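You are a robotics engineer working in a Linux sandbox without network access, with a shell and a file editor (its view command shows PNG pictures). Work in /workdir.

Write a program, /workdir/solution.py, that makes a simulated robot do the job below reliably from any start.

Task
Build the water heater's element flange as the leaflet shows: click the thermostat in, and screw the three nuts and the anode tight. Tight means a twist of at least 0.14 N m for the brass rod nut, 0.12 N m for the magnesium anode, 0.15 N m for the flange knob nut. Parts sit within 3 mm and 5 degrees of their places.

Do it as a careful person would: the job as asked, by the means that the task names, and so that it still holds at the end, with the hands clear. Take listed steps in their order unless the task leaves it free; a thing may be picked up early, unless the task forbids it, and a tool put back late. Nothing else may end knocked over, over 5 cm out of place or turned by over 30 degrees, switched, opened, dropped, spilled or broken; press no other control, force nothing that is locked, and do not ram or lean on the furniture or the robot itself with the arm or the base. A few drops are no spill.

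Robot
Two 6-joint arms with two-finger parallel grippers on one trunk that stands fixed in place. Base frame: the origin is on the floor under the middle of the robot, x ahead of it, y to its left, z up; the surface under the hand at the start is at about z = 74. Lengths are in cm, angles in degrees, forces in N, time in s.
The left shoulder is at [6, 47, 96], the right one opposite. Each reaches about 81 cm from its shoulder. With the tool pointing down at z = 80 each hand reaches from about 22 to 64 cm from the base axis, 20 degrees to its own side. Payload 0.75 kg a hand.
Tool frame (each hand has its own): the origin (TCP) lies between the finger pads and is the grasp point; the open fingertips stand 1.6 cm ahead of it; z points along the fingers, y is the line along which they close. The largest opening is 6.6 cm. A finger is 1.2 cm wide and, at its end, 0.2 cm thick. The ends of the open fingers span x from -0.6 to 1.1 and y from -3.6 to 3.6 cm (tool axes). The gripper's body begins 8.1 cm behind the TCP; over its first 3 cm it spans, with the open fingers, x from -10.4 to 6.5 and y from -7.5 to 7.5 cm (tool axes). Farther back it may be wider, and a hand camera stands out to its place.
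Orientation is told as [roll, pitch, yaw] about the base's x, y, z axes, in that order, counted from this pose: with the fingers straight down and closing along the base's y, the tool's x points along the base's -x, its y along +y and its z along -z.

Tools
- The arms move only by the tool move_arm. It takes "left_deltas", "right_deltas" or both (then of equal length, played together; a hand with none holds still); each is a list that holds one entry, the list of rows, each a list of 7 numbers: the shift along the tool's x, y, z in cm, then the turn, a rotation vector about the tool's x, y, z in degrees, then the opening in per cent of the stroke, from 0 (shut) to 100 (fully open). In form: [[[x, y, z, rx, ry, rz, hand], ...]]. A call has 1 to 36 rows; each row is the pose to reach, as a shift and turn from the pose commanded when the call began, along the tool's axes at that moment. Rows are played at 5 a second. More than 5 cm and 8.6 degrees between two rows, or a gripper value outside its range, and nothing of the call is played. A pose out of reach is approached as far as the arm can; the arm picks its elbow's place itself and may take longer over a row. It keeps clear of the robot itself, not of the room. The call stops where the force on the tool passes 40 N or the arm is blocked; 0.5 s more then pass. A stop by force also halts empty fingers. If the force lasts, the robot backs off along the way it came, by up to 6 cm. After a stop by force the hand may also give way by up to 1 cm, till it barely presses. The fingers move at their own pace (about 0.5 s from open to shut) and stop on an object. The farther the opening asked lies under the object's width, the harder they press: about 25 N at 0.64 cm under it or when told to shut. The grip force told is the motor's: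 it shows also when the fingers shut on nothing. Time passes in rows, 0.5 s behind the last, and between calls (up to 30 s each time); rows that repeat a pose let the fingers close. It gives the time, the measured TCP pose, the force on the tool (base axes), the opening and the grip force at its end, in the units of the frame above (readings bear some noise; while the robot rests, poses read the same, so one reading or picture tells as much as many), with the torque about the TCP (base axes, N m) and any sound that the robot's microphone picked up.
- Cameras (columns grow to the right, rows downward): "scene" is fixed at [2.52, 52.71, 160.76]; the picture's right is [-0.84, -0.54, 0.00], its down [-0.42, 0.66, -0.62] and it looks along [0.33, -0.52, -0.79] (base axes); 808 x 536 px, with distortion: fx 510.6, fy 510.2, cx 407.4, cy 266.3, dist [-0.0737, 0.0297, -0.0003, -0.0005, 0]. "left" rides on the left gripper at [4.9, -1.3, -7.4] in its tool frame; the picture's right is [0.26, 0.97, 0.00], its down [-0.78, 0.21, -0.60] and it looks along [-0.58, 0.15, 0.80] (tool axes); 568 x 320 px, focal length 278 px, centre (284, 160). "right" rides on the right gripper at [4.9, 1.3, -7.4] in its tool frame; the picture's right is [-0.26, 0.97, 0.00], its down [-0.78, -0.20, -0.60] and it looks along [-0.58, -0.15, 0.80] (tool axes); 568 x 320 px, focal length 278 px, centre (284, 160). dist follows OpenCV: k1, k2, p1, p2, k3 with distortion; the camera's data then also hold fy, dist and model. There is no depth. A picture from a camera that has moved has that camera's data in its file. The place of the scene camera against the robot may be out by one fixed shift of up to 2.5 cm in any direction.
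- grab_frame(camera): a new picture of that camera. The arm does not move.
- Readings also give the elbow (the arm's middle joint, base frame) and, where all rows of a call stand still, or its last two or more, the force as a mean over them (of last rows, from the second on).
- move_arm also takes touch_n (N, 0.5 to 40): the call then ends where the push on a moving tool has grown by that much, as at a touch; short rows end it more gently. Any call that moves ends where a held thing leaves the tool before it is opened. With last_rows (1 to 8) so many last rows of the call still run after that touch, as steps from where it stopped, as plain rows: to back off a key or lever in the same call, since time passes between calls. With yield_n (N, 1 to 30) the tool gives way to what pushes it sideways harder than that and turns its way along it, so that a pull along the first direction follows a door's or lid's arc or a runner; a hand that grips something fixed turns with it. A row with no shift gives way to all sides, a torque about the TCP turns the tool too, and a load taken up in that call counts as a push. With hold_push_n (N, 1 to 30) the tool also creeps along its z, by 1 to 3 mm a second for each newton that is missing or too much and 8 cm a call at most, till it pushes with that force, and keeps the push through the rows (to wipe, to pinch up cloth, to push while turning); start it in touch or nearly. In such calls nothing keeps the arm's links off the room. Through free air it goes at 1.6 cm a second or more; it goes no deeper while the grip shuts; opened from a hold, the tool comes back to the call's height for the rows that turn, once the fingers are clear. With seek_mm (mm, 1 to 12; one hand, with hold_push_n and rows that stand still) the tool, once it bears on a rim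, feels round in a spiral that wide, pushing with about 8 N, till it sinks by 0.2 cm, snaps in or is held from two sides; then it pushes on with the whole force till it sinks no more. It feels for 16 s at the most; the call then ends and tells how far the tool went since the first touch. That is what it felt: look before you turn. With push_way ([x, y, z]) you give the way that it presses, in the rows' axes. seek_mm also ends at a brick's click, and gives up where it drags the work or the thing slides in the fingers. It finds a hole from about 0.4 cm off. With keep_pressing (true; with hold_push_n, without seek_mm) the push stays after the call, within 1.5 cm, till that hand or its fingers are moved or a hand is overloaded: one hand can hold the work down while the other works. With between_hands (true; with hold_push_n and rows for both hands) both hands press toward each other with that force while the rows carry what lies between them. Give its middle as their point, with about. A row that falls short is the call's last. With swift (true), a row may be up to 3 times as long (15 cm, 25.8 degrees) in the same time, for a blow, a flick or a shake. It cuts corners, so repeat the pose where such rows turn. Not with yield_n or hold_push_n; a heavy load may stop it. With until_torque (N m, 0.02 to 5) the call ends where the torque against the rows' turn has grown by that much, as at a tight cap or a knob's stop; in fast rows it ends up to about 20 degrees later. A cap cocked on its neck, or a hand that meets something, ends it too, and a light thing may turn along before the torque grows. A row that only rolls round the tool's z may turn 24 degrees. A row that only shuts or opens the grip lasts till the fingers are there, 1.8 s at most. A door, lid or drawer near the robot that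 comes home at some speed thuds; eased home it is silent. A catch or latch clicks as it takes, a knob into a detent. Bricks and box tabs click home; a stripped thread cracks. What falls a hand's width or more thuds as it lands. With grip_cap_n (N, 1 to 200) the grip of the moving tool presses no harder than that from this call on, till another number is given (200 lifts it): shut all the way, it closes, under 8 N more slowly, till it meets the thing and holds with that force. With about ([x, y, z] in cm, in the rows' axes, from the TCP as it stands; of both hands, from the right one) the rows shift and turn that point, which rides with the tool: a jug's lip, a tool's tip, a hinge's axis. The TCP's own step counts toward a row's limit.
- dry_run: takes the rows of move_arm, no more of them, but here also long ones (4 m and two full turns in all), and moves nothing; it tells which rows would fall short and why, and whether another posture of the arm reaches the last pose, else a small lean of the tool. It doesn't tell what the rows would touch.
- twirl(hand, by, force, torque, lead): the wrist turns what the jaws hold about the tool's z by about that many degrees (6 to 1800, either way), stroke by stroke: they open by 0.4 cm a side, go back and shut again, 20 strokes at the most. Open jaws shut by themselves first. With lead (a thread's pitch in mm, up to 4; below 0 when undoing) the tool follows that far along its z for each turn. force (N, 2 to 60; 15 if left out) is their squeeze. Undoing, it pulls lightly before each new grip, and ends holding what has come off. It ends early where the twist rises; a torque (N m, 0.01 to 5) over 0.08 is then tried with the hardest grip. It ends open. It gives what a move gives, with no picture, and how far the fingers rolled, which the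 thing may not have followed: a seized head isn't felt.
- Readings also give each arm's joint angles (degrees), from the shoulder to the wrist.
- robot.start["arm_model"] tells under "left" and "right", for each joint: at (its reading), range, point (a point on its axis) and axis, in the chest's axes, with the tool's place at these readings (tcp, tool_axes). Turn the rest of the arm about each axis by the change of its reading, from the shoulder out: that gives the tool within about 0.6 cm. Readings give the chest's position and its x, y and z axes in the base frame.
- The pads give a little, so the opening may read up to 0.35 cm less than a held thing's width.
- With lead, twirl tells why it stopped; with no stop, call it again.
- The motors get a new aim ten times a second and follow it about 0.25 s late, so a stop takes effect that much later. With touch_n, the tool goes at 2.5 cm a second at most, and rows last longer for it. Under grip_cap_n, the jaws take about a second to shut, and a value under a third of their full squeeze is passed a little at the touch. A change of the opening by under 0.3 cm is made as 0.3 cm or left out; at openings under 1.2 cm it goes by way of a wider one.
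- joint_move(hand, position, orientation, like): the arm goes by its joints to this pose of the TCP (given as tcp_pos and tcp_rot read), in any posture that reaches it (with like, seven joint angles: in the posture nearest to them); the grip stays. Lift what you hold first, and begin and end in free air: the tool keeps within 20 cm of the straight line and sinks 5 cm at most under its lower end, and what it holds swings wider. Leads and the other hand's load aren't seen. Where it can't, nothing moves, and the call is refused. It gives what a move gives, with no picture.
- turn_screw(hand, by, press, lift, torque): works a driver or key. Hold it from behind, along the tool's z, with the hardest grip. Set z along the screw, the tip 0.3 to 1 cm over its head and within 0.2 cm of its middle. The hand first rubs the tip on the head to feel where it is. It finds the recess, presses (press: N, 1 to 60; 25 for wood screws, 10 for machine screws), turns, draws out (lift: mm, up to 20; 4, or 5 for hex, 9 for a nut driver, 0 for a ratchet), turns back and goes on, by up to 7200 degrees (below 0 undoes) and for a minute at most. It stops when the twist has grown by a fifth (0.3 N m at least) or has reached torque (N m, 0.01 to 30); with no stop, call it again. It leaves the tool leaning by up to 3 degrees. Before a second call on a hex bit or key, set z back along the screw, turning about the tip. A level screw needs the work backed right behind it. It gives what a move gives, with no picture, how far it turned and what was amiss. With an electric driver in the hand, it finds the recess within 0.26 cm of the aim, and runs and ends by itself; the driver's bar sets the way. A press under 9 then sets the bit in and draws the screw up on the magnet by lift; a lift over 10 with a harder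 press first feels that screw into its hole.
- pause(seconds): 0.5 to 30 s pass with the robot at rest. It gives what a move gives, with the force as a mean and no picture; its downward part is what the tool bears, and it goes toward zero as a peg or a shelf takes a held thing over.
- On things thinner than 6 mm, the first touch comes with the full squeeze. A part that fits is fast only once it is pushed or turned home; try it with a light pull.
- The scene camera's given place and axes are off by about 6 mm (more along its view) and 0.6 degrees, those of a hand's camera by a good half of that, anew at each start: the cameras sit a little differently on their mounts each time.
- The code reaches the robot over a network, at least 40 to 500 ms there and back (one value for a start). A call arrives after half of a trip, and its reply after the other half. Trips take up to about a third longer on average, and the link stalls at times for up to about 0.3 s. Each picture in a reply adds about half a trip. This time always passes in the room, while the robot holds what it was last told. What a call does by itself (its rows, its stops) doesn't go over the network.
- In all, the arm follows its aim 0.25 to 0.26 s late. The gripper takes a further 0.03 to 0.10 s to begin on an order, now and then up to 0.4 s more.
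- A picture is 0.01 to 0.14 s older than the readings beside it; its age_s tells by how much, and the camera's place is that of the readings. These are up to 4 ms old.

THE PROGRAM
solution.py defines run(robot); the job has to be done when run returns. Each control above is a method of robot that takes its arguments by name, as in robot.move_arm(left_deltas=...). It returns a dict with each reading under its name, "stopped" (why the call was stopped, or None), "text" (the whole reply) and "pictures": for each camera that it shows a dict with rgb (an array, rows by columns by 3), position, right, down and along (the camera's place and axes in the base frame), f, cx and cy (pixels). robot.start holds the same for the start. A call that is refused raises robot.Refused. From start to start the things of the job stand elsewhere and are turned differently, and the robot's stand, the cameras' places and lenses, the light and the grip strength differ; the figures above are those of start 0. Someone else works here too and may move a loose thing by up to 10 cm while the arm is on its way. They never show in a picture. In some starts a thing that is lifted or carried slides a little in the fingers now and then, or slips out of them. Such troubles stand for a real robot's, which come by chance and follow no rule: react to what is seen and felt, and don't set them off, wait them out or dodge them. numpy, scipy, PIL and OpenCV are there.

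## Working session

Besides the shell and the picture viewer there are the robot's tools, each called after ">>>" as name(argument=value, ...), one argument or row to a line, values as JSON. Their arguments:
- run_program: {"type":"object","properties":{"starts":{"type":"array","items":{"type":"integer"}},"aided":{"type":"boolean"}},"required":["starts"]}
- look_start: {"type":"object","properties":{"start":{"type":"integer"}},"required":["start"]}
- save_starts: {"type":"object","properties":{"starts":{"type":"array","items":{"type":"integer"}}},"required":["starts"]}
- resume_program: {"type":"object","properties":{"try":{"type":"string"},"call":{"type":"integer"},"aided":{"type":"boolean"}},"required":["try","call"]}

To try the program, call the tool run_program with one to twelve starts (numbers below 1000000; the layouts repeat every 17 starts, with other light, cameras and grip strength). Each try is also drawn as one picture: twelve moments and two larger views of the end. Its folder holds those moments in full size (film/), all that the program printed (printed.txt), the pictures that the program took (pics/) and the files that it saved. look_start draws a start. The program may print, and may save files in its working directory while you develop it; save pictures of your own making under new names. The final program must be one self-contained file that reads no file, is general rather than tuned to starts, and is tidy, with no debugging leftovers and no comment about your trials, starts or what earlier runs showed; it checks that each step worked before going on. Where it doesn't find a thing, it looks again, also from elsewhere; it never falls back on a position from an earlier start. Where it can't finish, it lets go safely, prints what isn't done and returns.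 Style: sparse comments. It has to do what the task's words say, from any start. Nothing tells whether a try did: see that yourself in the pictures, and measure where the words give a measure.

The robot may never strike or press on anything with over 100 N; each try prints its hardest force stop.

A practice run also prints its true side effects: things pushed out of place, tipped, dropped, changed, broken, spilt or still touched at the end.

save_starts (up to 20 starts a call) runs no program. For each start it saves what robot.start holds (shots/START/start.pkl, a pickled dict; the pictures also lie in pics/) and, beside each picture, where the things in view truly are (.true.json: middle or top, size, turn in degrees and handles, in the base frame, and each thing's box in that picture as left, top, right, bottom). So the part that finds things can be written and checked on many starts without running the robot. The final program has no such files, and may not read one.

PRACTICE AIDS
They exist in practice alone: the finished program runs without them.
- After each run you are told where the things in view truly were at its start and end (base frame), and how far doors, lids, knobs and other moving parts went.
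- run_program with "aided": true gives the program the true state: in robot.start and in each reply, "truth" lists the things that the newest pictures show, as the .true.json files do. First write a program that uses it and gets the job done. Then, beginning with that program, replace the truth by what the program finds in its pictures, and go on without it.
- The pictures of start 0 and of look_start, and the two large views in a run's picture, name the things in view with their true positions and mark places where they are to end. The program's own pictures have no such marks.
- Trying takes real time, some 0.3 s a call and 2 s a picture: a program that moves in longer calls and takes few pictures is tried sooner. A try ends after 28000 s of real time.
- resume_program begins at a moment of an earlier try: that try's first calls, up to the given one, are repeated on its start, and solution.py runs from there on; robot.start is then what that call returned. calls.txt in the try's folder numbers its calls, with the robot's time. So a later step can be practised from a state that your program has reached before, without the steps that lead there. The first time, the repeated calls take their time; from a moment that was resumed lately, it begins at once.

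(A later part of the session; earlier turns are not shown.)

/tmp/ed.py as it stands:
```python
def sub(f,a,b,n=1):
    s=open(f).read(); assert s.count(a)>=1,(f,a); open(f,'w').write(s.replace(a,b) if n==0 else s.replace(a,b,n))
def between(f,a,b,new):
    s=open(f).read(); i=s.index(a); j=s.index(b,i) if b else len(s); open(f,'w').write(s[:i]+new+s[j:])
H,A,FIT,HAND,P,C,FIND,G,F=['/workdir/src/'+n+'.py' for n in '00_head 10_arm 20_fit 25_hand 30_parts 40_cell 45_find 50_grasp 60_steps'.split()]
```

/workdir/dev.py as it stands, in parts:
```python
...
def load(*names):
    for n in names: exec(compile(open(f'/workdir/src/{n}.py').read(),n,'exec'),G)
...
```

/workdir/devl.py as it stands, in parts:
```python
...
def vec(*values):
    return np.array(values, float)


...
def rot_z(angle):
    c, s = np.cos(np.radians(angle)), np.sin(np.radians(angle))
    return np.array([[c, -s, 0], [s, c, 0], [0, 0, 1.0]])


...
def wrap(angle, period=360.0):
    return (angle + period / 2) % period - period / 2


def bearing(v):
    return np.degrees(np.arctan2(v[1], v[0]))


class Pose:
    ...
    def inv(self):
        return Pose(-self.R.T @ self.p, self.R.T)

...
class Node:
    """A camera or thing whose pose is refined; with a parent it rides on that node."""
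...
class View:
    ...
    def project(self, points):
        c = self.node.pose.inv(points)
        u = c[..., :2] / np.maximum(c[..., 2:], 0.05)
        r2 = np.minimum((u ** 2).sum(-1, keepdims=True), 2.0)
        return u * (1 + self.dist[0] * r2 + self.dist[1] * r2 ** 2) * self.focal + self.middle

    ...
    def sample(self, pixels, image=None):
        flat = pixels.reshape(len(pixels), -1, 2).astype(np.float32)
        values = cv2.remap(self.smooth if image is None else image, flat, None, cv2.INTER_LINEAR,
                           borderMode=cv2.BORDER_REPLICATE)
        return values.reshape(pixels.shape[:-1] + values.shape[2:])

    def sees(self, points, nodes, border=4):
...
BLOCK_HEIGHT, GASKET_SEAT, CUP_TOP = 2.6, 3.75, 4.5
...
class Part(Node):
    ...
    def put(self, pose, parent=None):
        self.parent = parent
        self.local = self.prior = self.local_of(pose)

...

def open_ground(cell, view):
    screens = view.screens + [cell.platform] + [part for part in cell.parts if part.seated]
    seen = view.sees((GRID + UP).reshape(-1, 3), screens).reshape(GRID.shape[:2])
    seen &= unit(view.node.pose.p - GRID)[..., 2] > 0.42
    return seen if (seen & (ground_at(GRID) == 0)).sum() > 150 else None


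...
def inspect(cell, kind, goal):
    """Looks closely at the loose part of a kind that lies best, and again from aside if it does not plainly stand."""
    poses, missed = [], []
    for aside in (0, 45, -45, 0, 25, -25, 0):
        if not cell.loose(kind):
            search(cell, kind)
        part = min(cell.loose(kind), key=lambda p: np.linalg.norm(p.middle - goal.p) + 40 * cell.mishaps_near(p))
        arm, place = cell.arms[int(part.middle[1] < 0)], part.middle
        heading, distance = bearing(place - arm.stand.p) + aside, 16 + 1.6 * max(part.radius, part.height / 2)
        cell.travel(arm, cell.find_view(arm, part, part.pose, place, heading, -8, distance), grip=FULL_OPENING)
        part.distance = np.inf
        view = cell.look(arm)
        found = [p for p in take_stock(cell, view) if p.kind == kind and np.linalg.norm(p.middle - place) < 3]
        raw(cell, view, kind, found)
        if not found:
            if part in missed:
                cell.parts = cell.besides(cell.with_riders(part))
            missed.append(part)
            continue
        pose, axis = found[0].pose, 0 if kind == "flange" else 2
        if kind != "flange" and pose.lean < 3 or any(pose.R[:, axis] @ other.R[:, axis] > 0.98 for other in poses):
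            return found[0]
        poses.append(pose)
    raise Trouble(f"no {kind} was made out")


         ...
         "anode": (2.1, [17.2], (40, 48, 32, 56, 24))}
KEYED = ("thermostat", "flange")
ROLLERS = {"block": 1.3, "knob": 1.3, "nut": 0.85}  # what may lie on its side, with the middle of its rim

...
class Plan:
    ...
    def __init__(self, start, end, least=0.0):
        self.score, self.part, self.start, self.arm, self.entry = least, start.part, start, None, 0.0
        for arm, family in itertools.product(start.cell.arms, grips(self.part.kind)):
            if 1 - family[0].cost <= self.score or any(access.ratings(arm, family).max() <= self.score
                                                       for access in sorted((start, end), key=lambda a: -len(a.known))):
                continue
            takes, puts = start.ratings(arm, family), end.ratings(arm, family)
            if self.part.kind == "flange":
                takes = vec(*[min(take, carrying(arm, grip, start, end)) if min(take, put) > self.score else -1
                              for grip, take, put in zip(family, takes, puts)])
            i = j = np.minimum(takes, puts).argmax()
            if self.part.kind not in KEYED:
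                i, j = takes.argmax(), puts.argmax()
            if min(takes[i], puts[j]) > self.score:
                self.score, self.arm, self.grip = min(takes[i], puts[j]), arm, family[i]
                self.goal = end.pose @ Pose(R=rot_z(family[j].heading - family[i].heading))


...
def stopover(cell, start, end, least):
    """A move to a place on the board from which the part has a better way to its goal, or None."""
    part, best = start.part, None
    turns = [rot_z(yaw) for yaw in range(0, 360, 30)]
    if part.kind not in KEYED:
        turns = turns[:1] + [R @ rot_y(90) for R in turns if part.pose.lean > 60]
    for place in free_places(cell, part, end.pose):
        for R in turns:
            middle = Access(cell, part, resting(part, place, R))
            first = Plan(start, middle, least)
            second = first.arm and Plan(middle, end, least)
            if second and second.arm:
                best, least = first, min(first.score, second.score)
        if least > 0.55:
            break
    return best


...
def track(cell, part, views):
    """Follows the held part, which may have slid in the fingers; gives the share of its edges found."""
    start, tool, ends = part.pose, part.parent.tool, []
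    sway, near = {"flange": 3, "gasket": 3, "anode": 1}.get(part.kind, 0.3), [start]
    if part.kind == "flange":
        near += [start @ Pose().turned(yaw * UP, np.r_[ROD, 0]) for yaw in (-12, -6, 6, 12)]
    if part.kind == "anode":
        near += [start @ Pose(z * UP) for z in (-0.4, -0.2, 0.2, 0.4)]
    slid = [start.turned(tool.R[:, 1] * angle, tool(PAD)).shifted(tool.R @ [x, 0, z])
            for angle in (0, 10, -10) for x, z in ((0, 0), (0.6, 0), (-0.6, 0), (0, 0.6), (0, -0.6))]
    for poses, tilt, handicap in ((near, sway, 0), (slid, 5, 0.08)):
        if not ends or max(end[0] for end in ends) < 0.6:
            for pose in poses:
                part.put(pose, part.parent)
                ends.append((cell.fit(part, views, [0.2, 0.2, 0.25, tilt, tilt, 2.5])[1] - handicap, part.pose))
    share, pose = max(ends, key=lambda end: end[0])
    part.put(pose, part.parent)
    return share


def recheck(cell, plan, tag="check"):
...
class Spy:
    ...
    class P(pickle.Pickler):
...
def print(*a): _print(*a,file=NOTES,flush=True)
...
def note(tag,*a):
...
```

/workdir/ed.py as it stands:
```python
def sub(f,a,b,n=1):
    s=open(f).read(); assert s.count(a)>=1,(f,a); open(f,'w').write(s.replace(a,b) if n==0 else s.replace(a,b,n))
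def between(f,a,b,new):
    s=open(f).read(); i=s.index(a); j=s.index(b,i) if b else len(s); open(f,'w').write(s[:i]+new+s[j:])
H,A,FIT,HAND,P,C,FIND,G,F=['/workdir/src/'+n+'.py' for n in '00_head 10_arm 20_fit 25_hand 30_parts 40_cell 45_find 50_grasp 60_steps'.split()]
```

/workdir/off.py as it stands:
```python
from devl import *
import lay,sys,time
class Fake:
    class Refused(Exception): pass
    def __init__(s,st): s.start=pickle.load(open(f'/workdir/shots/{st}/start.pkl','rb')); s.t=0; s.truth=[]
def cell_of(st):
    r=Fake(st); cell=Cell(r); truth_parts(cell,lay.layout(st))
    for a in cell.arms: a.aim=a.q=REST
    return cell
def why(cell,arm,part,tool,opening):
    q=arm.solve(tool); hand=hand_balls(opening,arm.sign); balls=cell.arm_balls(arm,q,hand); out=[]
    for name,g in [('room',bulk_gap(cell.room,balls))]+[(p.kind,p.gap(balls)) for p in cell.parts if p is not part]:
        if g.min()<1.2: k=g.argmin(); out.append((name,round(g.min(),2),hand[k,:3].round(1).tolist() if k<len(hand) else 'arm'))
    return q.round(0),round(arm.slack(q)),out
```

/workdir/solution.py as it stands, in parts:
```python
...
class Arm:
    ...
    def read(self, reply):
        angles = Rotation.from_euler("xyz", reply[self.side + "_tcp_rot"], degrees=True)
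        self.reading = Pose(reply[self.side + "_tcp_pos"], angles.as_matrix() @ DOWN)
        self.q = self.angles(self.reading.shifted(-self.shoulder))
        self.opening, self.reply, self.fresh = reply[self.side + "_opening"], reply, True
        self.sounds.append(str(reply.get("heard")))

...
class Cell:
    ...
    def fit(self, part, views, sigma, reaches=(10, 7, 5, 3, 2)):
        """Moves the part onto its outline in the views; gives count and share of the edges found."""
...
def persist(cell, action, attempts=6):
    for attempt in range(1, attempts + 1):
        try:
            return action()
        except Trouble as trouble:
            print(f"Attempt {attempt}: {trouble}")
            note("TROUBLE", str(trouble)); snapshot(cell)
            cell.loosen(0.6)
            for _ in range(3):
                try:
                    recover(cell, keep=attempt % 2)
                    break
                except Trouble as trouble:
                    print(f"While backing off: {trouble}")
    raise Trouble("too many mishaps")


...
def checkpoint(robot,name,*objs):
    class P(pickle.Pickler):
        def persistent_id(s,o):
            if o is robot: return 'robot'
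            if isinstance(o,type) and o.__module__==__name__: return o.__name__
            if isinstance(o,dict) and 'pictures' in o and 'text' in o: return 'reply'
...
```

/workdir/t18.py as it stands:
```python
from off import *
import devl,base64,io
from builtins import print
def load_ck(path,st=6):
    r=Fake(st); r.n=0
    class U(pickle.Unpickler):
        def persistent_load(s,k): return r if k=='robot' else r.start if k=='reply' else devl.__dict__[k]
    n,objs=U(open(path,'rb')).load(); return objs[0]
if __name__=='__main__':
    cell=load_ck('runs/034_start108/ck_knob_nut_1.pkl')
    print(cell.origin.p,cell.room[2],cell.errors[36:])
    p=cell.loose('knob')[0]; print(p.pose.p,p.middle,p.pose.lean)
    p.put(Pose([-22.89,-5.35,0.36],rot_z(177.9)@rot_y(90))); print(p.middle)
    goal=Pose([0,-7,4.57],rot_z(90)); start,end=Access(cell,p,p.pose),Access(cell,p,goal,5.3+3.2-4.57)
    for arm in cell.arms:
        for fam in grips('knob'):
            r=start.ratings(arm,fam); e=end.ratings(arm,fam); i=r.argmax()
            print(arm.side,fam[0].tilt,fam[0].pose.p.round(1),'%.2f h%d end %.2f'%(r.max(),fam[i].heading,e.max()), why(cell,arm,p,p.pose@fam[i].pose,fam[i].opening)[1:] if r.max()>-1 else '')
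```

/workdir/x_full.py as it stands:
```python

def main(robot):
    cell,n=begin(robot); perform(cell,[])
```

```bash
cd /workdir; python - <<'E'
from ed import *
sub(FIND,'''def open_ground(cell, view):''','''def read_grooves(cell, block, views):
    """Sets a block's yaw by the eight dark notches in its top."""
    angles, wave = np.radians(np.arange(0, 360, 3.75)), 0
    ring = block.pose(np.c_[1.95 * np.cos(angles), 1.95 * np.sin(angles), 0 * angles + BLOCK_HEIGHT])
    for view in views:
        seen = view.sees(ring, cell.parts + view.screens)
        if seen.sum() > 24:
            light = np.log(view.sample(view.project(ring[seen]))[:, 1] + 8)
            wave += (light.mean() - light) @ np.exp(8j * angles[seen])
    note("grooves", abs(wave), np.angle(wave, deg=True) / 8)
    if abs(wave) > 8:
        block.put(block.pose @ Pose(R=rot_z(np.angle(wave, deg=True) / 8)), block.parent)


def open_ground(cell, view):''')
sub(FIND,'''        pose, axis = found[0].pose, 0 if kind == "flange" else 2
''','''        if kind == "block":
            read_grooves(cell, found[0], [view])
        pose, axis = found[0].pose, 0 if kind == "flange" else 2
''')
sub(F,'''    part.put(pose, part.parent)
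    return share


def recheck''','''    part.put(pose, part.parent)
    if part.kind == "block":
        read_grooves(cell, part, views)
    return share


def recheck''')
sub(G,'''KEYED = ("thermostat", "flange")
''','''SYMMETRY = {"thermostat": 360, "flange": 360, "block": 45}  # the least turn that leaves a part the same
''')
sub(G,'''            i = j = np.minimum(takes, puts).argmax()
            if self.part.kind not in KEYED:
                i, j = takes.argmax(), puts.argmax()
            if min(takes[i], puts[j]) > self.score:
                self.score, self.arm, self.grip = min(takes[i], puts[j]), arm, family[i]
                self.goal = end.pose @ Pose(R=rot_z(family[j].heading - family[i].heading))
''','''            headings = vec(*[grip.heading for grip in family])
            turns = headings - headings[:, None]
            odd = wrap(turns, SYMMETRY.get(self.part.kind, 10))
            scores = np.where(np.abs(odd) <= 5, np.minimum(takes[:, None], puts), -1)
            i, j = np.unravel_index((scores + 0.01 * (takes[:, None] + puts)).argmax(), scores.shape)
            if scores[i, j] > self.score:
                self.score, self.arm, self.grip = scores[i, j], arm, family[i]
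                self.goal = end.pose @ Pose(R=rot_z(turns[i, j] - odd[i, j]))
''')
sub(G,"    if part.kind not in KEYED:\n","    if SYMMETRY.get(part.kind) != 360:\n")
E
grep -n KEYED src/*; ./build.sh x_tools.py x_full.py; cp solution.py devl.py; (timeout 560 python t15.py 2 0 1 2 3 4 5 6 7 8 > tmp/a.txt &  timeout 560 python t15.py 2 9 10 11 12 13 14 15 16 > tmp/b.txt; wait); cat tmp/a.txt tmp/b.txt | sed -E 's/\[[^]]*\] //g' | cut -c1-220
```

```text
2183 solution.py
0 tL0.88 tR0.87 bL0.89 bR0.89 bL0.90 bL0.80 bL0.89 nL0.90 /r90,70 fR0.49 gR0.81 kL0.77 /l-70,70 kR0.88 /r130,70 aR0.89 /l0,100 766s cpu 20s
1 tL0.43 bL0.89 bR0.89 bL0.89 bL0.89 bL0.89 nL0.36 /l-10,70 fR0.61 gR0.82 kL0.88 /l-50,70 kR0.85 /r110,70 aR0.87 /r100,100 750s cpu 18s
2 tL0.50 bL0.88 bL0.89 bL0.88 bL0.81 bL0.88 nL0.89 /r90,70 fR0.71 fR0.78 gR0.85 kL0.88 /l-70,70 kR0.78 /r130,70 aR0.89 /l0,100 759s cpu 28s
3 tL0.88 tL0.71 bL0.89 bL0.89 bL0.90 bL0.83 bL0.88 nL0.90 /l0,70 fR0.40 gR0.49 kL0.82 /l-30,70 aR0.96 aL0.96 kR0.87 aR0.96 kR0.89 /r90,70 aR0.78 /r90,90 877s cpu 28s
4 tL0.88 tR0.88 bL0.83 bL0.85 bL0.89 bL0.88 bL0.89 nL0.92 /r80,70 fR0.64 fR0.60 gR0.79 kL0.90 /l-30,70 kR0.89 /r100,70 aR0.82 /r90,100 788s cpu 26s
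5 tL0.88 tL0.86 bL0.59 bL0.89 bL0.89 bL0.89 bL0.89 nL0.88 /l-10,70 fR0.65 gR0.78 kL0.89 /l-60,70 kR0.89 /r100,70 aR0.87 /l0,100 759s cpu 21s
6 tL0.47 bL0.89 bL0.84 bL0.89 bL0.89 bL0.75 nL0.89 /r90,70 fR0.49 gR0.85 kL0.88 /l-70,70 kR0.79 /r130,70 aR0.89 /l0,100 758s cpu 24s
7 tL0.41 bL0.89 bR0.89 bL0.89 bL0.89 bL0.88 nL0.90 /l-10,70 fR0.64 gR0.82 kR0.76 kL0.89 /l-60,70 kR0.85 /r110,70 aR0.88 /r100,100 792s cpu 22s
8 tL0.49 bL0.89 bL0.92 bL0.89 bL0.89 bL0.84 nR0.90 /l-10,70 fR0.67 gR0.85 kL0.89 /l-40,70 !!no grip for the knob !!no grip for the knob !!no grip for the knob !!no grip for the knob !!no grip for the knob !!no grip for t
9 tL0.86 tR0.88 bL0.86 bL0.84 bL0.89 bL0.89 bL0.89 nL0.90 /r90,70 fR0.70 fR0.79 gR0.80 kR0.37 kL0.88 /l-70,70 kR0.89 /r130,70 aR0.89 /l0,100 844s cpu 32s
10 tL0.43 bL0.89 bR0.41 bL0.89 bL0.79 bL0.85 nL0.89 /l-10,70 fR0.67 fR0.74 gR0.82 kL0.89 /l-50,70 kR0.87 /r110,70 aR0.87 /r100,100 801s cpu 27s
11 tL0.48 bL0.73 bL0.90 bL0.89 bL0.89 bL0.88 nL0.60 /l-10,70 fR0.72 fR0.42 gR0.49 kL0.92 /l-30,70 kR0.89 /r90,70 aR0.78 /r80,80 755s cpu 22s
12 tL0.50 bL0.89 bL0.89 bL0.89 bL0.90 bL0.89 nL0.88 /l-10,70 fR0.57 gR0.81 kR0.89 kL0.90 /l-60,70 kR0.88 /r110,70 aR0.88 /r100,100 795s cpu 24s
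13 tL0.41 bL0.88 bL0.89 bR0.89 bL0.89 bL0.76 nL0.89 /r90,70 fR0.71 fR0.67 gR0.85 kL0.89 /l-70,70 kR0.89 /r130,70 aR0.89 /l0,100 772s cpu 37s
14 tL0.88 tL0.86 bL0.89 bL0.89 bL0.88 bL0.81 bL0.89 nR0.90 /l-10,70 fR0.69 fR0.73 gR0.78 kL0.89 /l-60,70 kR0.58 kR0.83 /r100,70 aR0.87 /l0,100 833s cpu 31s
15 tL0.56 bR0.53 bL0.89 bL0.89 bL0.91 bL0.89 bL0.90 nL0.91 /l0,70 fR0.65 gR0.85 kL0.89 /l-50,70 kR0.88 /r110,70 aR0.87 /r100,100 808s cpu 25s
16 tL0.51 bL0.69 bL0.89 bL0.89 bL0.90 bL0.89 nL0.89 /l-20,70 fR0.70 fR0.80 gR0.80 kL0.68 /l-40,70 kR0.85 /r120,70 aR0.88 /r90,100 753s cpu 26s
```

```bash
cd /workdir; for n in 102 103; do sed -n '/===== block 5/,/===== rod/p' runs/034_start$n/notes.txt | grep -E "plan|align|plain|check|TROUBLE|held|placed" | cut -c1-150 | head -34; done
```

```text
 368 #226/74 plan block 0.89 left -130 42 -70.00 [ 0.   1.2 14. ]
 382 #234/76 held 0.72 err [-0.14 -0.07  0.02] yaw -0.2/139.0 lean 0.6/0
 398 #244/80 align 0.69 err [ 0.14 -0.21 -0.13] yaw 60.1/199.0 lean 0.4/4 [-0.06  0.    4.37  0.27  0.32  0.09]
 400 #245/80 plain [ 0.06 -0.11  3.76 -0.35 -0.25  0.24] 4.52 F[0.9, 0.3, 6.7] M[0.12, 0.11, -0.07]
 400 #247/82 check 0.67 err [ 0.11 -0.17 -0.1 ] yaw 60.2/199.0 lean 0.4/3 [ 0.02 -0.08  3.8  -0.39 -0.21  0.25]
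 410 #256/86 align 0.69 err [ 0.13 -0.24 -0.05] yaw 59.9/199.0 lean 0.4/4 [ 0.03  0.07  4.55  0.36  0.14 -0.14]
 412 #257/86 plain [ 0.15 -0.17  3.68 -0.74 -0.46  0.36] 4.52 F[3.2, -3.5, 5.2] M[0.01, 0.02, -0.08]
 412 #259/88 check 0.66 err [ 0.08 -0.19 -0.08] yaw 60.4/199.0 lean 0.8/2 [ 0.09 -0.11  3.72 -0.69 -0.41  0.36]
 422 #268/92 align 0.70 err [ 0.08 -0.2  -0.06] yaw 59.8/199.0 lean 0.2/3 [ 0.08  0.2   4.54  0.13  0.11 -0.16]
 428 #273/94 align 0.69 err [ 0.08 -0.17 -0.07] yaw 59.9/199.0 lean 0.1/3 [ 0.18  0.03  4.53  0.09  0.09 -0.15]
 431 #274/94 plain [ 0.23 -0.09  3.71 -0.57 -0.3   0.29] 4.52 F[0.5, 0.1, 7.7] M[0.12, 0.15, -0.08]
 431 #276/96 check 0.64 err [ 0.24 -0.07  0.07] yaw 60.3/199.0 lean 0.6/3 [ 0.24 -0.08  3.77 -0.57 -0.29  0.31]
 441 #285/100 align 0.69 err [ 0.18 -0.27 -0.11] yaw 60.0/199.0 lean 0.1/3 [-0.12  0.03  4.59  0.01 -0.12 -0.05]
 443 #286/100 plain [ 0.02 -0.14  3.77 -0.69 -0.68  0.28] 4.52 F[0.6, 1.2, 7.4] M[0.16, 0.12, -0.07]
 443 #288/102 check 0.66 err [ 0.08 -0.18 -0.11] yaw 60.3/199.0 lean 1.0/2 [-0.   -0.1   3.79 -0.71 -0.68  0.3 ]
 453 #297/106 align 0.66 err [ 0.17 -0.22 -0.08] yaw 60.1/199.0 lean 0.0/3 [-0.03 -0.12  4.42 -0.01  0.04  0.11]
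 455 #298/106 plain [ 0.1  -0.3   3.61 -0.36 -0.47  0.28] 4.52 F[1.7, -0.8, 3.3] M[0.11, 0.04, -0.06]
 455 #300/108 check 0.66 err [ 0.08 -0.27 -0.09] yaw 60.2/199.0 lean 0.5/3 [ 0.09 -0.28  3.61 -0.31 -0.44  0.24]
 465 #309/112 align 0.69 err [ 0.1  -0.27 -0.03] yaw 60.1/199.0 lean 0.1/3 [-0.11 -0.07  4.67  0.03  0.08  0.13]
 469 #313/114 align 0.68 err [ 0.06 -0.25 -0.11] yaw 60.2/199.0 lean 0.0/3 [-0.04 -0.05  4.49  0.03  0.02  0.15]
 471 #314/114 plain [ 0.11 -0.22  3.35 -0.3  -0.34  0.37] 4.52 F[2.8, -2.1, 2.9] M[0.03, 0.04, -0.08]
 471 #316/116 check 0.63 err [ 0.09 -0.21 -0.05] yaw 60.3/199.0 lean 0.4/3 [ 0.1  -0.21  3.35 -0.32 -0.28  0.3 ]
 478 #322/118 placed 0.75 err [ 0.03 -0.01 -0.03] yaw 60.0/199.0 lean 0.5/0 [ 0.02  0.01 -0.03  0.51  0.11 -0.  ]
 435 #219/66 plan block 0.90 right 150 42 50.00 [ 0.   1.2 14. ]
 456 #228/68 held 0.55 err [-0.21  0.11 -0.12] yaw 0.2/54.0 lean 19.9/23
 477 #238/72 align 0.68 err [ 0.07  0.14 -0.1 ] yaw -100.1/-45.0 lean 0.4/4 [ 0.07 -0.06  4.4  -0.4  -0.1  -0.11]
 480 #239/72 plain [ 0.07  0.07  3.73  0.21 -0.55  0.02] 4.51 F[1.2, 1.3, 4.0] M[-0.03, 0.1, 0.0]
 480 #241/74 check 0.65 err [ 0.08  0.17 -0.11] yaw -100.1/-44.0 lean 0.6/3 [ 0.09  0.07  3.69  0.15 -0.63 -0.08]
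 493 #250/78 align 0.70 err [ 0.12  0.17 -0.01] yaw -100.0/-44.0 lean 0.2/3 [-0.09 -0.04  4.29 -0.22  0.06  0.02]
 496 #251/78 plain [ 0.03  0.12  3.66  0.44 -0.54  0.09] 4.51 F[4.7, 3.9, 3.5] M[-0.06, 0.05, 0.0]
 496 #253/80 check 0.67 err [ 0.13  0.11 -0.03] yaw -100.0/-44.0 lean 0.7/3 [ 0.05  0.12  3.67  0.4  -0.58 -0.  ]
 504 #260/84 align 0.68 err [ 0.09  0.2  -0.13] yaw -100.1/-45.0 lean 0.4/3 [ 0.2  -0.01  4.47 -0.37 -0.2  -0.08]
 507 #261/84 plain [ 0.09  0.11  3.65  0.19 -0.62  0.09] 4.51 F[2.0, 2.9, 3.5] M[-0.09, 0.05, 0.05]
 507 #263/86 check 0.67 err [ 0.1   0.1  -0.03] yaw -100.0/-44.0 lean 0.7/3 [ 0.11  0.1   3.67  0.13 -0.69  0.01]
 519 #272/90 align 0.65 err [ 0.14  0.15 -0.08] yaw -100.3/-45.0 lean 0.2/3 [ 0.04 -0.05  4.52 -0.22 -0.03 -0.28]
 527 #277/92 align 0.66 err [0.15 0.14 0.01] yaw -100.3/-45.0 lean 0.3/3 [-0.05  0.03  4.51 -0.32 -0.01 -0.29]
 530 #278/92 plain [ 0.03  0.17  3.64  0.22 -0.67 -0.29] 4.51 F[3.5, 2.4, 4.0] M[-0.07, 0.06, -0.03]
 530 #280/94 check 0.63 err [ 0.16  0.07 -0.04] yaw -100.3/-45.0 lean 0.8/2 [ 0.07  0.08  3.66  0.23 -0.72 -0.34]
 541 #288/98 align 0.65 err [ 0.19  0.09 -0.09] yaw -100.1/-44.0 lean 0.3/3 [-0.01 -0.11  4.51 -0.13 -0.28 -0.06]
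 544 #289/98 plain [ 0.08  0.04  3.67  0.52 -0.89  0.  ] 4.51 F[1.4, 1.2, 4.4] M[-0.02, 0.03, 0.01]
 544 #291/100 check 0.62 err [ 0.14  0.01 -0.  ] yaw -100.1/-44.0 lean 1.0/2 [ 0.06  0.02  3.7   0.53 -0.9  -0.07]
 552 #298/104 align 0.65 err [ 0.14  0.11 -0.03] yaw -100.3/-45.0 lean 0.4/3 [-0.05  0.    4.47 -0.43 -0.04 -0.29]
 555 #299/104 plain [ 0.08  0.13  3.62  0.27 -0.57 -0.24] 4.51 F[2.9, 1.2, 3.6] M[-0.07, 0.08, -0.02]
 555 #301/106 check 0.64 err [ 0.07  0.09 -0.05] yaw -100.3/-45.0 lean 0.6/2 [ 0.08  0.09  3.65  0.2  -0.6  -0.35]
 558 #302/106 TROUBLE the block does not go on
 575 #315/111 align 0.70 err [ 0.1   0.13 -0.05] yaw -100.3/-45.0 lean 0.5/3 [-0.19 -0.08  4.35 -0.52 -0.14 -0.31]
 583 #320/113 align 0.60 err [ 0.22  0.13 -0.04] yaw -100.2/-45.0 lean 0.6/3 [ 0.02 -0.08  4.46 -0.52 -0.24 -0.22]
 586 #321/113 plain [ 0.17  0.11  3.64  0.12 -0.82 -0.23] 4.51 F[3.8, 2.2, 3.9] M[-0.06, 0.03, -0.03]
 586 #323/115 check 0.58 err [ 0.27  0.11 -0.09] yaw -100.2/-45.0 lean 0.9/2 [ 0.19  0.12  3.61  0.15 -0.84 -0.19]
 595 #330/119 align 0.59 err [ 0.23  0.12 -0.08] yaw -100.0/-44.0 lean 0.4/3 [ 0.03  0.01  4.42 -0.36 -0.15  0.05]
 599 #331/119 plain [ 0.16  0.14  3.6   0.27 -0.68  0.06] 4.51 F[2.8, 2.0, 4.5] M[-0.08, 0.07, -0.02]
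 599 #333/121 check 0.57 err [ 0.28  0.13 -0.09] yaw -100.0/-44.0 lean 0.8/2 [ 0.2   0.14  3.61  0.28 -0.71  0.02]
 613 #342/125 align 0.58 err [ 0.21  0.18 -0.12] yaw -100.1/-45.0 lean 0.2/3 [ 0.11  0.08  4.58 -0.19 -0.04 -0.07]
 617 #343/125 plain [ 0.22  0.13  3.36  0.14 -0.44 -0.07] 4.51 F[2.5, 3.0, 1.9] M[-0.06, 0.07, 0.04]
 617 #345/127 check 0.59 err [ 0.21  0.13 -0.05] yaw -100.1/-45.0 lean 0.5/3 [ 0.22  0.13  3.35  0.14 -0.48 -0.11]
 627 #352/129 placed 0.68 err [-0.    0.08 -0.06] yaw -100.0/-44.0 lean 0.1/0 [-0.   -0.02 -0.06  0.07  0.08 -0.  ]
```

```bash
cd /workdir; ls runs/034_start102/pics | sed -n '20,24p'; cat runs/034_start102/pics/$(ls runs/034_start102/pics | sed -n '21p') | cut -c1-600; sed -n 20,24p runs/034_start102/calls.txt | cut -c1-200; python - <<'E'
import pickle
L=pickle.load(open('/workdir/runs/034_start102/log.pkl','rb'))
print([(n,k) for n,k,_,_ in L[:24]])
print(pickle.load(open('/workdir/shots/0/start.pkl','rb'))['pictures']['left'].keys())
E
```

```text
019_left.png
021_left.json
021_left.png
024_left.json
024_left.png
{"position": [28.23, 22.34, 97.89], "right": [0.748, 0.6637, -0.0058], "down": [0.4236, -0.4708, 0.7739], "along": [0.5109, -0.5813, -0.6332], "f": 277.5, "cx": 284.0, "cy": 160.0, "age_s": 0.029}
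20 33.5 s grab_frame
21 35.6 s move_arm
22 35.7 s grab_frame
23 38.0 s move_arm
24 38.0 s grab_frame
[(1, 'grab_frame'), (2, 'joint_move'), (3, 'move_arm'), (4, 'move_arm'), (5, 'grab_frame'), (6, 'joint_move'), (7, 'move_arm'), (8, 'move_arm'), (9, 'grab_frame'), (10, 'grab_frame'), (11, 'move_arm'), (12, 'grab_frame'), (13, 'move_arm'), (14, 'grab_frame'), (15, 'move_arm'), (16, 'grab_frame'), (17, 'move_arm'), (18, 'grab_frame'), (19, 'move_arm'), (20, 'grab_frame'), (21, 'move_arm'), (22, 'grab_frame'), (23, 'move_arm'), (24, 'grab_frame')]
dict_keys(['position', 'right', 'down', 'along', 'f', 'cx', 'cy', 'age_s', 'rgb'])
```

```bash
cd /workdir; cat > rp.py <<'E'
# offline replay of a logged run from a checkpoint
import pickle,json,types,cv2,numpy as np,glob,os
class End(BaseException): pass
def replay(d,ck,names,hook=None):
    g={'__name__':'devl'}; exec(open(d+'/solution.py').read(),g)
    L={n:(k,kw,r) for n,k,kw,r in pickle.load(open(d+'/log.pkl','rb'))}
    class R:
        class Refused(Exception): pass
        start=pickle.load(open('/workdir/shots/0/start.pkl','rb')); truth=[]; t=0; n=0
        def __getattr__(s,k):
            def f(**kw):
                s.n+=1
                if s.n not in L or L[s.n][0]!=k: print('diverged',s.n,k); raise End()
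                r=dict(L[s.n][2]); s.t=r.get('t',s.t)
                if k=='grab_frame':
                    c=kw['camera']; b='%s/pics/%03d_%s'%(d,s.n-1,c); p=json.load(open(b+'.json')); p['rgb']=cv2.imread(b+'.png')[:,:,::-1].copy(); r['pictures']={c:p}; s.pic=p; s.truth=r.get('truth',[])
                return r
            return f
    r=R()
    class U(pickle.Unpickler):
        def persistent_load(s,k): return r if k=='robot' else r.start if k=='reply' else g[k]
    r.n,(cell,)=U(open(f'{d}/ck_{ck}.pkl','rb')).load(); g['G'].update(robot=r,cell=cell)
    for k in ('note','raw','snapshot','print'): g[k]=lambda *a:None
    if hook: hook(g,r,cell)
    steps=dict(g['leaflet'](cell))
    try:
        for n in names: steps[n]()
    except End: pass
    return g,r,cell
E
cat > t22.py <<'E'
from rp import *
import sys,copy
D=[]
def hook(g,r,cell):
    old=g['track']
    def track(cell,part,views):
        T=[t for t in r.truth if 'block' in t['name']]
        before=part.pose; share=old(cell,part,views)
        if T and len(views)==2:
            g['tr'](r,cell,part); O=g['Pose'](cell.C,g['rot_z'](getattr(cell,'Cyaw',0))).inv
            t=min(T,key=lambda t:np.linalg.norm(O(t['centre'])-part.middle)); keep=part.local,part.prior; s=''
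            pose=part.pose
            for sway in (0.3,1.5,4):
                part.put(pose,part.parent); sh=cell.fit(part,views,[0.2,0.2,0.25,sway,sway,2.5],(5,3,2,2))[1]
                e=part.middle-O(t['centre']); s+=' | %.2f e%5.2f %5.2f l%.1f'%(sh,*e[:2],part.pose.lean)
            print(r.n,'true',t['tilt'],s,flush=True); part.local,part.prior=keep
        return share
    g['track']=track
d,ck,*names=sys.argv[1:]
replay('runs/034_start'+d,ck,names,hook)
E
(python t22.py 102 block_3 "block 4" "block 5" > tmp/a.txt & python t22.py 103 block_3 "block 4" "block 5" > tmp/b.txt; wait); head -18 tmp/a.txt; echo; head -16 tmp/b.txt
```

```text
Traceback (most recent call last):
Traceback (most recent call last):
  File "/workdir/t22.py", line 20, in <module>
    replay('runs/034_start'+d,ck,names,hook)
    ~~~~~~^^^^^^^^^^^^^^^^^^^^^^^^^^^^^^^^^^
  File "/workdir/rp.py", line 27, in replay
    for n in names: steps[n]()
                    ~~~~~~~~^^
  File "/workdir/t22.py", line 20, in <module>
    replay('runs/034_start'+d,ck,names,hook)
    ~~~~~~^^^^^^^^^^^^^^^^^^^^^^^^^^^^^^^^^^
  File "<string>", line 1976, in install
  File "<string>", line 1950, in persist
  File "/workdir/rp.py", line 27, in replay
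    for n in names: steps[n]()
                    ~~~~~~~~^^
  File "<string>", line 1971, in attempt
  File "<string>", line 1596, in fetch
  File "<string>", line 1976, in install
  File "<string>", line 1278, in inspect
  File "<string>", line 1950, in persist
  File "<string>", line 975, in look
  File "<string>", line 1971, in attempt
  File "<string>", line 934, in snap
  File "<string>", line 1596, in fetch
  File "<string>", line 1278, in inspect
  File "/workdir/rp.py", line 16, in f
    c=kw['camera']; b='%s/pics/%03d_%s'%(d,s.n-1,c); p=json.load(open(b+'.json')); p['rgb']=cv2.imread(b+'.png')[:,:,::-1].copy(); r['pictures']={c:p}; s.pic=p; s.truth=r.get('truth',[])
                                                                 ~~~~^^^^^^^^^^^
  File "<string>", line 975, in look
  File "<string>", line 934, in snap
  File "/workdir/rp.py", line 16, in f
    c=kw['camera']; b='%s/pics/%03d_%s'%(d,s.n-1,c); p=json.load(open(b+'.json')); p['rgb']=cv2.imread(b+'.png')[:,:,::-1].copy(); r['pictures']={c:p}; s.pic=p; s.truth=r.get('truth',[])
                                                                 ~~~~^^^^^^^^^^^
FileNotFoundError: [Errno 2] No such file or directory: 'runs/034_start102/pics/194_left.json'
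FileNotFoundError: [Errno 2] No such file or directory: 'runs/034_start103/pics/172_left.json'
```

```bash
cd /workdir; ls runs/034_start102/pics | grep png | tr '\n' ' ' | cut -c1-1500; echo; ls runs/034_start102/pics | wc -l; grep -c grab runs/034_start102/calls.txt; df -h /workdir | tail -1; ls runs/034_start102/*.jpg | wc -l
```

```text
000_left.png 000_right.png 000_scene.png 001_scene.png 005_left.png 010_right.png 011_scene.png 014_left.png 016_left.png 019_left.png 021_left.png 024_left.png 026_left.png 028_left.png 032_right.png 035_right.png 037_right.png 040_right.png 042_right.png 045_right.png 047_right.png 051_left.png 055_left.png 063_left.png 067_left.png 068_right.png 075_left.png 076_right.png 081_left.png 082_right.png 087_left.png 088_right.png 091_left.png 092_right.png 101_left.png 105_left.png 110_left.png 114_left.png 115_right.png 121_left.png 122_right.png 125_left.png 126_right.png 129_left.png 130_right.png 136_left.png 137_right.png 142_left.png 144_left.png 148_left.png 153_left.png 157_left.png 158_right.png 161_left.png 162_right.png 165_left.png 166_right.png 168_left.png 169_right.png 174_left.png 175_right.png 177_left.png 178_right.png 184_left.png 185_right.png 189_left.png 192_left.png 197_left.png 201_left.png 202_right.png 207_left.png 208_right.png 214_left.png 215_right.png 217_left.png 218_right.png 223_left.png 224_right.png 228_left.png 231_left.png 236_left.png 241_left.png 242_right.png 248_left.png 249_right.png 251_left.png 252_right.png 257_left.png 258_right.png 261_left.png 265_left.png 270_left.png 273_left.png 274_right.png 280_left.png 281_right.png 283_left.png 284_right.png 286_left.png 287_right.png 292_left.png 293_right.png 295_left.png 296_right.png 298_left.png 299_right.png 305_left.png 306_right.png 310_left.png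 311_right.png 313_left.png 314_right.

592
293
/dev/vda        252G  6.7G   75G   9% /
273
```

```bash
cd /workdir; python - <<'E'
s=open('rp.py').read()
s=s.replace("    class R:\n","    P=dict(zip([n for n in L if L[n][0]=='grab_frame'],[f[:-4] for f in sorted(glob.glob(d+'/pics/*.png')) if '/000_' not in f]))\n    class R:\n")
s=s.replace("b='%s/pics/%03d_%s'%(d,s.n-1,c);","b=P[s.n]; assert b.endswith(c);")
open('rp.py','w').write(s)
E
(python t22.py 102 block_3 "block 4" "block 5" > tmp/a.txt 2>&1 & python t22.py 103 block_3 "block 4" "block 5" > tmp/b.txt 2>&1; wait); head -18 tmp/a.txt; echo; head -16 tmp/b.txt
```

```text
208 true 0  | 0.70 e 0.11 -0.11 l0.4 | 0.70 e 0.11 -0.10 l1.0 | 0.70 e 0.11 -0.10 l1.2
214 true 0  | 0.68 e 0.16 -0.04 l0.3 | 0.65 e 0.16 -0.04 l0.7 | 0.65 e 0.16 -0.04 l0.8
217 true 0  | 0.71 e 0.09 -0.13 l0.3 | 0.70 e 0.09 -0.13 l0.6 | 0.70 e 0.09 -0.12 l0.7
238 true 1  | 0.65 e 0.09 -0.18 l2.4 | 0.65 e 0.09 -0.18 l2.4 | 0.65 e 0.09 -0.18 l2.4
244 true 4  | 0.69 e 0.14 -0.20 l0.4 | 0.69 e 0.14 -0.20 l0.6 | 0.70 e 0.14 -0.20 l0.6
247 true 3  | 0.66 e 0.11 -0.17 l0.4 | 0.66 e 0.11 -0.17 l0.3 | 0.67 e 0.10 -0.16 l0.3
250 true 4  | 0.68 e 0.17 -0.20 l0.3 | 0.69 e 0.17 -0.19 l0.5 | 0.69 e 0.16 -0.19 l0.6
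256 true 4  | 0.69 e 0.13 -0.24 l0.4 | 0.69 e 0.13 -0.23 l0.5 | 0.69 e 0.13 -0.23 l0.5
259 true 2  | 0.66 e 0.08 -0.20 l0.8 | 0.69 e 0.06 -0.18 l0.6 | 0.70 e 0.05 -0.17 l0.5
262 true 4  | 0.67 e 0.16 -0.21 l0.4 | 0.72 e 0.12 -0.17 l1.0 | 0.70 e 0.12 -0.17 l1.1
268 true 3  | 0.70 e 0.08 -0.20 l0.1 | 0.70 e 0.08 -0.20 l0.1 | 0.70 e 0.08 -0.20 l0.1
273 true 3  | 0.69 e 0.08 -0.17 l0.1 | 0.69 e 0.07 -0.17 l0.2 | 0.69 e 0.08 -0.17 l0.2
276 true 3  | 0.63 e 0.24 -0.07 l0.7 | 0.64 e 0.22 -0.05 l0.5 | 0.66 e 0.21 -0.05 l0.4
279 true 3  | 0.69 e 0.09 -0.25 l0.4 | 0.70 e 0.09 -0.24 l0.5 | 0.70 e 0.09 -0.24 l0.5
285 true 3  | 0.69 e 0.18 -0.27 l0.1 | 0.70 e 0.18 -0.27 l0.0 | 0.71 e 0.18 -0.27 l0.0
288 true 2  | 0.66 e 0.08 -0.19 l1.0 | 0.68 e 0.06 -0.17 l0.8 | 0.68 e 0.06 -0.17 l0.7
291 true 3  | 0.69 e 0.13 -0.26 l0.1 | 0.71 e 0.13 -0.26 l0.2 | 0.71 e 0.13 -0.26 l0.2
297 true 3  | 0.66 e 0.17 -0.23 l0.1 | 0.67 e 0.16 -0.22 l0.1 | 0.67 e 0.16 -0.22 l0.2

185 true 0  | 0.65 e 0.08 -0.13 l0.3 | 0.69 e 0.10 -0.15 l1.6 | 0.71 e 0.11 -0.15 l2.0
191 true 0  | 0.66 e 0.11 -0.09 l0.1 | 0.67 e 0.11 -0.09 l0.4 | 0.66 e 0.11 -0.10 l0.8
194 true 0  | 0.67 e 0.09 -0.10 l0.1 | 0.69 e 0.10 -0.10 l0.3 | 0.72 e 0.11 -0.11 l0.8
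197 true 1  | 0.67 e 0.06 -0.10 l0.0 | 0.68 e 0.07 -0.10 l0.4 | 0.68 e 0.07 -0.10 l0.5
232 true 2  | 0.66 e 0.20  0.13 l1.6 | 0.64 e 0.21  0.15 l2.0 | 0.62 e 0.21  0.15 l2.1
238 true 4  | 0.68 e 0.06  0.14 l0.6 | 0.69 e 0.05  0.12 l1.1 | 0.70 e 0.05  0.12 l1.2
diverged 240 move_arm
```

```bash
cd /workdir; python - <<'E'
import cv2,numpy as np,glob
out=[]
for d,ks in (('102',(78,79)),('103',(70,71))):
    fs=sorted(glob.glob('runs/034_start%s/o*.jpg'%d)); row=[]
    for k in ks:
        im=cv2.imread(fs[k]); m=((im[...,1]>200)&(im[...,0]<90)&(im[...,2]<90)); y,x=np.nonzero(m); cx,cy=int(np.median(x)),int(np.median(y)); h=max(90,int(2.6*x.std()))
        c=cv2.getRectSubPix(im,(2*h,2*h),(cx,cy)); row+= [cv2.resize(c,(480,480),interpolation=cv2.INTER_CUBIC)]
    row.append(cv2.resize(cv2.imread(fs[ks[1] if d=='102' else ks[0]]),(852,480)))
    out.append(np.hstack(row))
cv2.imwrite('tmp/m.jpg',np.vstack(out))
E
for d in runs/034_*; do echo -n "${d: -3}: "; awk '/===== block/{printf " |"} /===== rod/{exit} /===== block/{on=1;first=1} on&&/ align /&&first{match($0,/err \[[^]]*\]/); e=substr($0,RSTART+4,RLENGTH-4); match($0,/lean [^ ]*/); printf " %s%s",e,substr($0,RSTART+5,RLENGTH-5); first=0}' $d/notes.txt | sed -E 's/ +/ /g; s/\[ /[/g'; echo; done
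```

```text
102:  | [0.04 -0.04 -0.04]0.4/1 | [0. -0.21 -0.05]0.2/3 | [0.03 -0.17 0.01]2.5/0 | [0.16 -0.03 -0.1 ]0.3/0 | [0.14 -0.21 -0.13]0.4/4
103:  | [-0.05 -0.02 -0.04]0.3/0 | [0.02 -0.17 -0.09]0.3/3 | [-0.01 -0.13 -0.06]0.2/1 | [0.1 -0.09 0.04]0.1/0 | [0.07 0.14 -0.1 ]0.4/4
105:  | [0.02 -0.07 -0.08]0.3/0 | [0.04 -0.1 -0.1 ]0.5/1 | [0.06 -0.01 -0.08]0.4/0 | [0.12 0.03 -0.12]0.4/2 | [0.04 -0.07 -0.02]0.7/1
107:  | [0.03 -0.02 0. ]0.1/2 | [0.08 0.01 -0.09]0.2/0 | [0.03 0. -0.03]0.3/1 | [0.06 -0.01 0.01]0.3/1 | [0.03 -0.04 -0.09]0.1/0
108:  | [-0.01 -0.09 -0.06]0.5/1 | [0. -0.04 0.05]0.1/0 | [-0.02 -0.08 -0.05]0.1/1 | [0.04 -0.07 -0.06]0.1/3 | [0.05 0.02 -0.03]0.2/0
109:  | [-0. 0. -0.05]0.3/0 | [0.02 -0.04 -0.07]0.1/0 | [0.01 -0.03 -0.04]0.3/0 | [0.03 -0.07 -0.07]0.3/0 | [0.06 -0.09 -0.12]0.1/0
110:  | [0.04 0.08 -0.08]0.3/3 | [0.09 -0.08 -0.03]0.5/3 | [-0.01 0.05 -0.04]0.2/1 | [0.04 0. -0.03]0.3/1 | [-0.01 0.01 -0.02]0.3/1
112:  | [-0.02 -0.11 -0.1 ]0.2/4 | [0.01 -0.05 -0.04]0.4/1 | [0.07 -0.01 -0.07]0.2/3 | [0.01 0.02 0.01]0.5/1 | [0.09 -0.05 -0.07]2.5/1
113:  | [-0.05 -0.06 -0.07]0.2/2 | [0.18 -0.22 -0.14]0.4/4 | [0.15 -0.08 -0.02]0.6/4 | [0.15 -0.05 -0.13]0.4/3 | [0.21 -0.11 -0.07]0.4/4
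114:  | [0.06 -0.02 0.01]0.0/0 | [0.01 -0.01 -0.08]0.2/3 | [0.04 -0.05 -0.01]2.9/0 | [0.06 -0.13 -0.08]0.5/4 | [0.09 0.08 -0.08]0.6/1
116:  | [0.03 -0.09 -0.08]0.5/3 | [0.08 -0.02 -0.09]0.7/1 | [0.05 -0.05 -0.04]0.2/0 | [0.1 -0.12 -0.09]0.2/0 | [0.05 -0.03 -0.03]0.3/1
118:  | [-0. -0.05 -0.06]0.5/2 | [0.07 0. -0.12]0.5/1 | [0.03 -0.08 -0.03]0.2/2 | [-0. -0.07 -0.06]0.4/1 | [0.04 -0.05 -0.06]0.4/1
```

View /workdir/tmp/m.jpg

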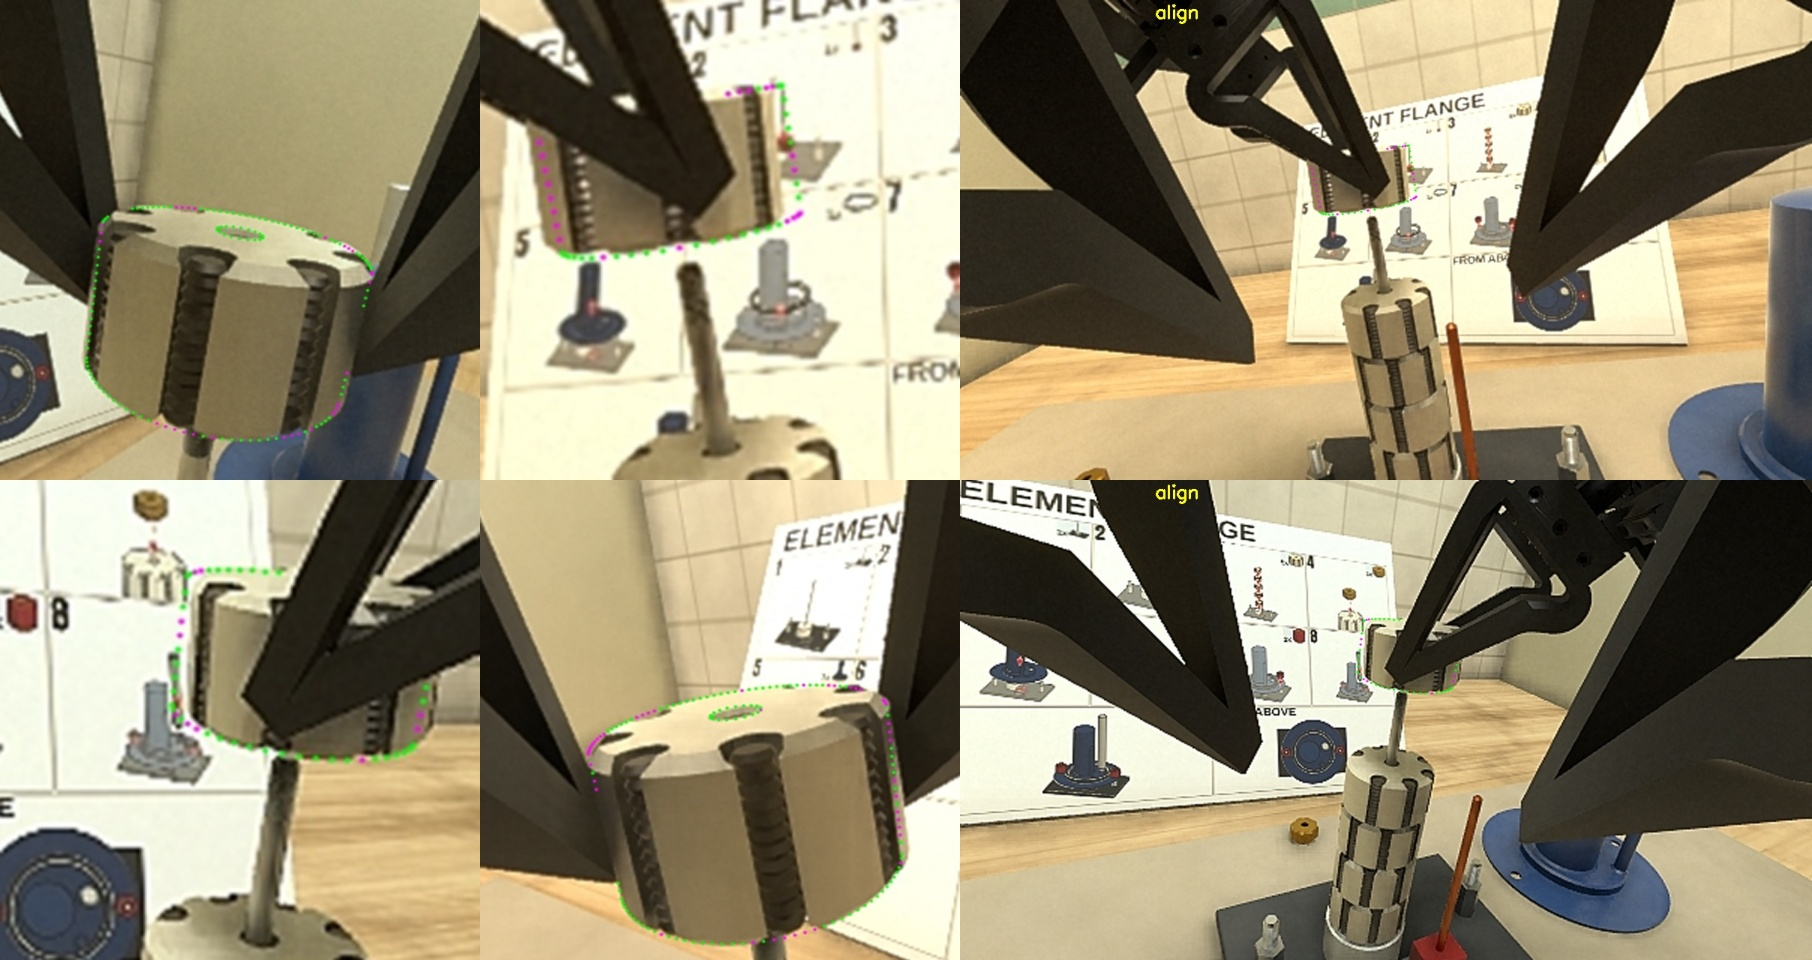

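```bash
cd /workdir; cat > t23.py <<'E'
from rp import *
import sys
V=[]
def hook(g,r,cell):
    old=g['sight']
    def sight(cell,part,arm):
        look=cell.look; views=[]
        cell.look=lambda a:(views.append(look(a)),views[-1])[1]
        old(cell,part,arm); del cell.look
        V.append((views[0].rgb,views[0].focal,views[0].node.pose.p,views[0].node.pose.R,part.pose.p,part.pose.R)); pickle.dump(V,open('tmp/blk_%s.pkl'%sys.argv[1],'wb'))
    g['sight']=sight
replay('runs/034_start'+sys.argv[1],'thermostat',['block %d'%k for k in (1,2,3)],hook)
E
(python t23.py 109 & python t23.py 102; wait)
cat > t24.py <<'E'
from t18 import *
rows=[]
for f in ('109','102'):
  for rgb,focal,cp,cR,p,R in pickle.load(open('tmp/blk_%s.pkl'%f,'rb')):
    v=View(dict(rgb=rgb,f=focal[0],cx=284,cy=160),Node(Pose(cp,cR))); b=Part('block',Pose(p,R))
    class C_: parts=[b]
    devl.note=lambda *a:None; read_grooves(C_,b,[v])
    x,y=np.meshgrid(np.arange(-2.6,2.6,0.02),np.arange(-2.6,2.6,0.02)); top=v.sample(v.project(b.pose(np.stack([x,y,0*x+2.6],-1))),rgb)
    e=b.pose.inv(cp); a0=round(bearing(e)/45)*45; a,z=np.meshgrid(np.radians(a0+np.arange(-90,90,0.5)),np.arange(2.6,0,-0.01)); side=v.sample(v.project(b.pose(np.stack([2.3*np.cos(a),2.3*np.sin(a),z],-1))),rgb)
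    for r in (2.3,): cv2.circle(top,(130,130),int(r*50),(0,255,0),1)
    for k in range(-2,3):
        for s in (-7.5,7.5): side[::8,np.clip(int(180+90*k+2*s),0,359)]=(255,0,0)
    rows.append(np.hstack([top,side]))
cv2.imwrite('tmp/m.png',np.vstack([np.hstack(rows[k:k+2]) for k in (0,2,4)])[:,:,::-1])
E
python t24.py
```

```text
diverged 137 move_armTraceback (most recent call last):
  File "/workdir/t24.py", line 14, in <module>
    cv2.imwrite('tmp/m.png',np.vstack([np.hstack(rows[k:k+2]) for k in (0,2,4)])[:,:,::-1])
                            ~~~~~~~~~^^^^^^^^^^^^^^^^^^^^^^^^^^^^^^^^^^^^^^^^^^^
    return _nx.concatenate(arrs, 0, dtype=dtype, casting=casting)
           ~~~~~~~~~~~~~~~^^^^^^^^^^^^^^^^^^^^^^^^^^^^^^^^^^^^^^^
ValueError: all the input array dimensions except for the concatenation axis must match exactly, but along dimension 1, the array at index 0 has size 1240 and the array at index 2 has size 620
```

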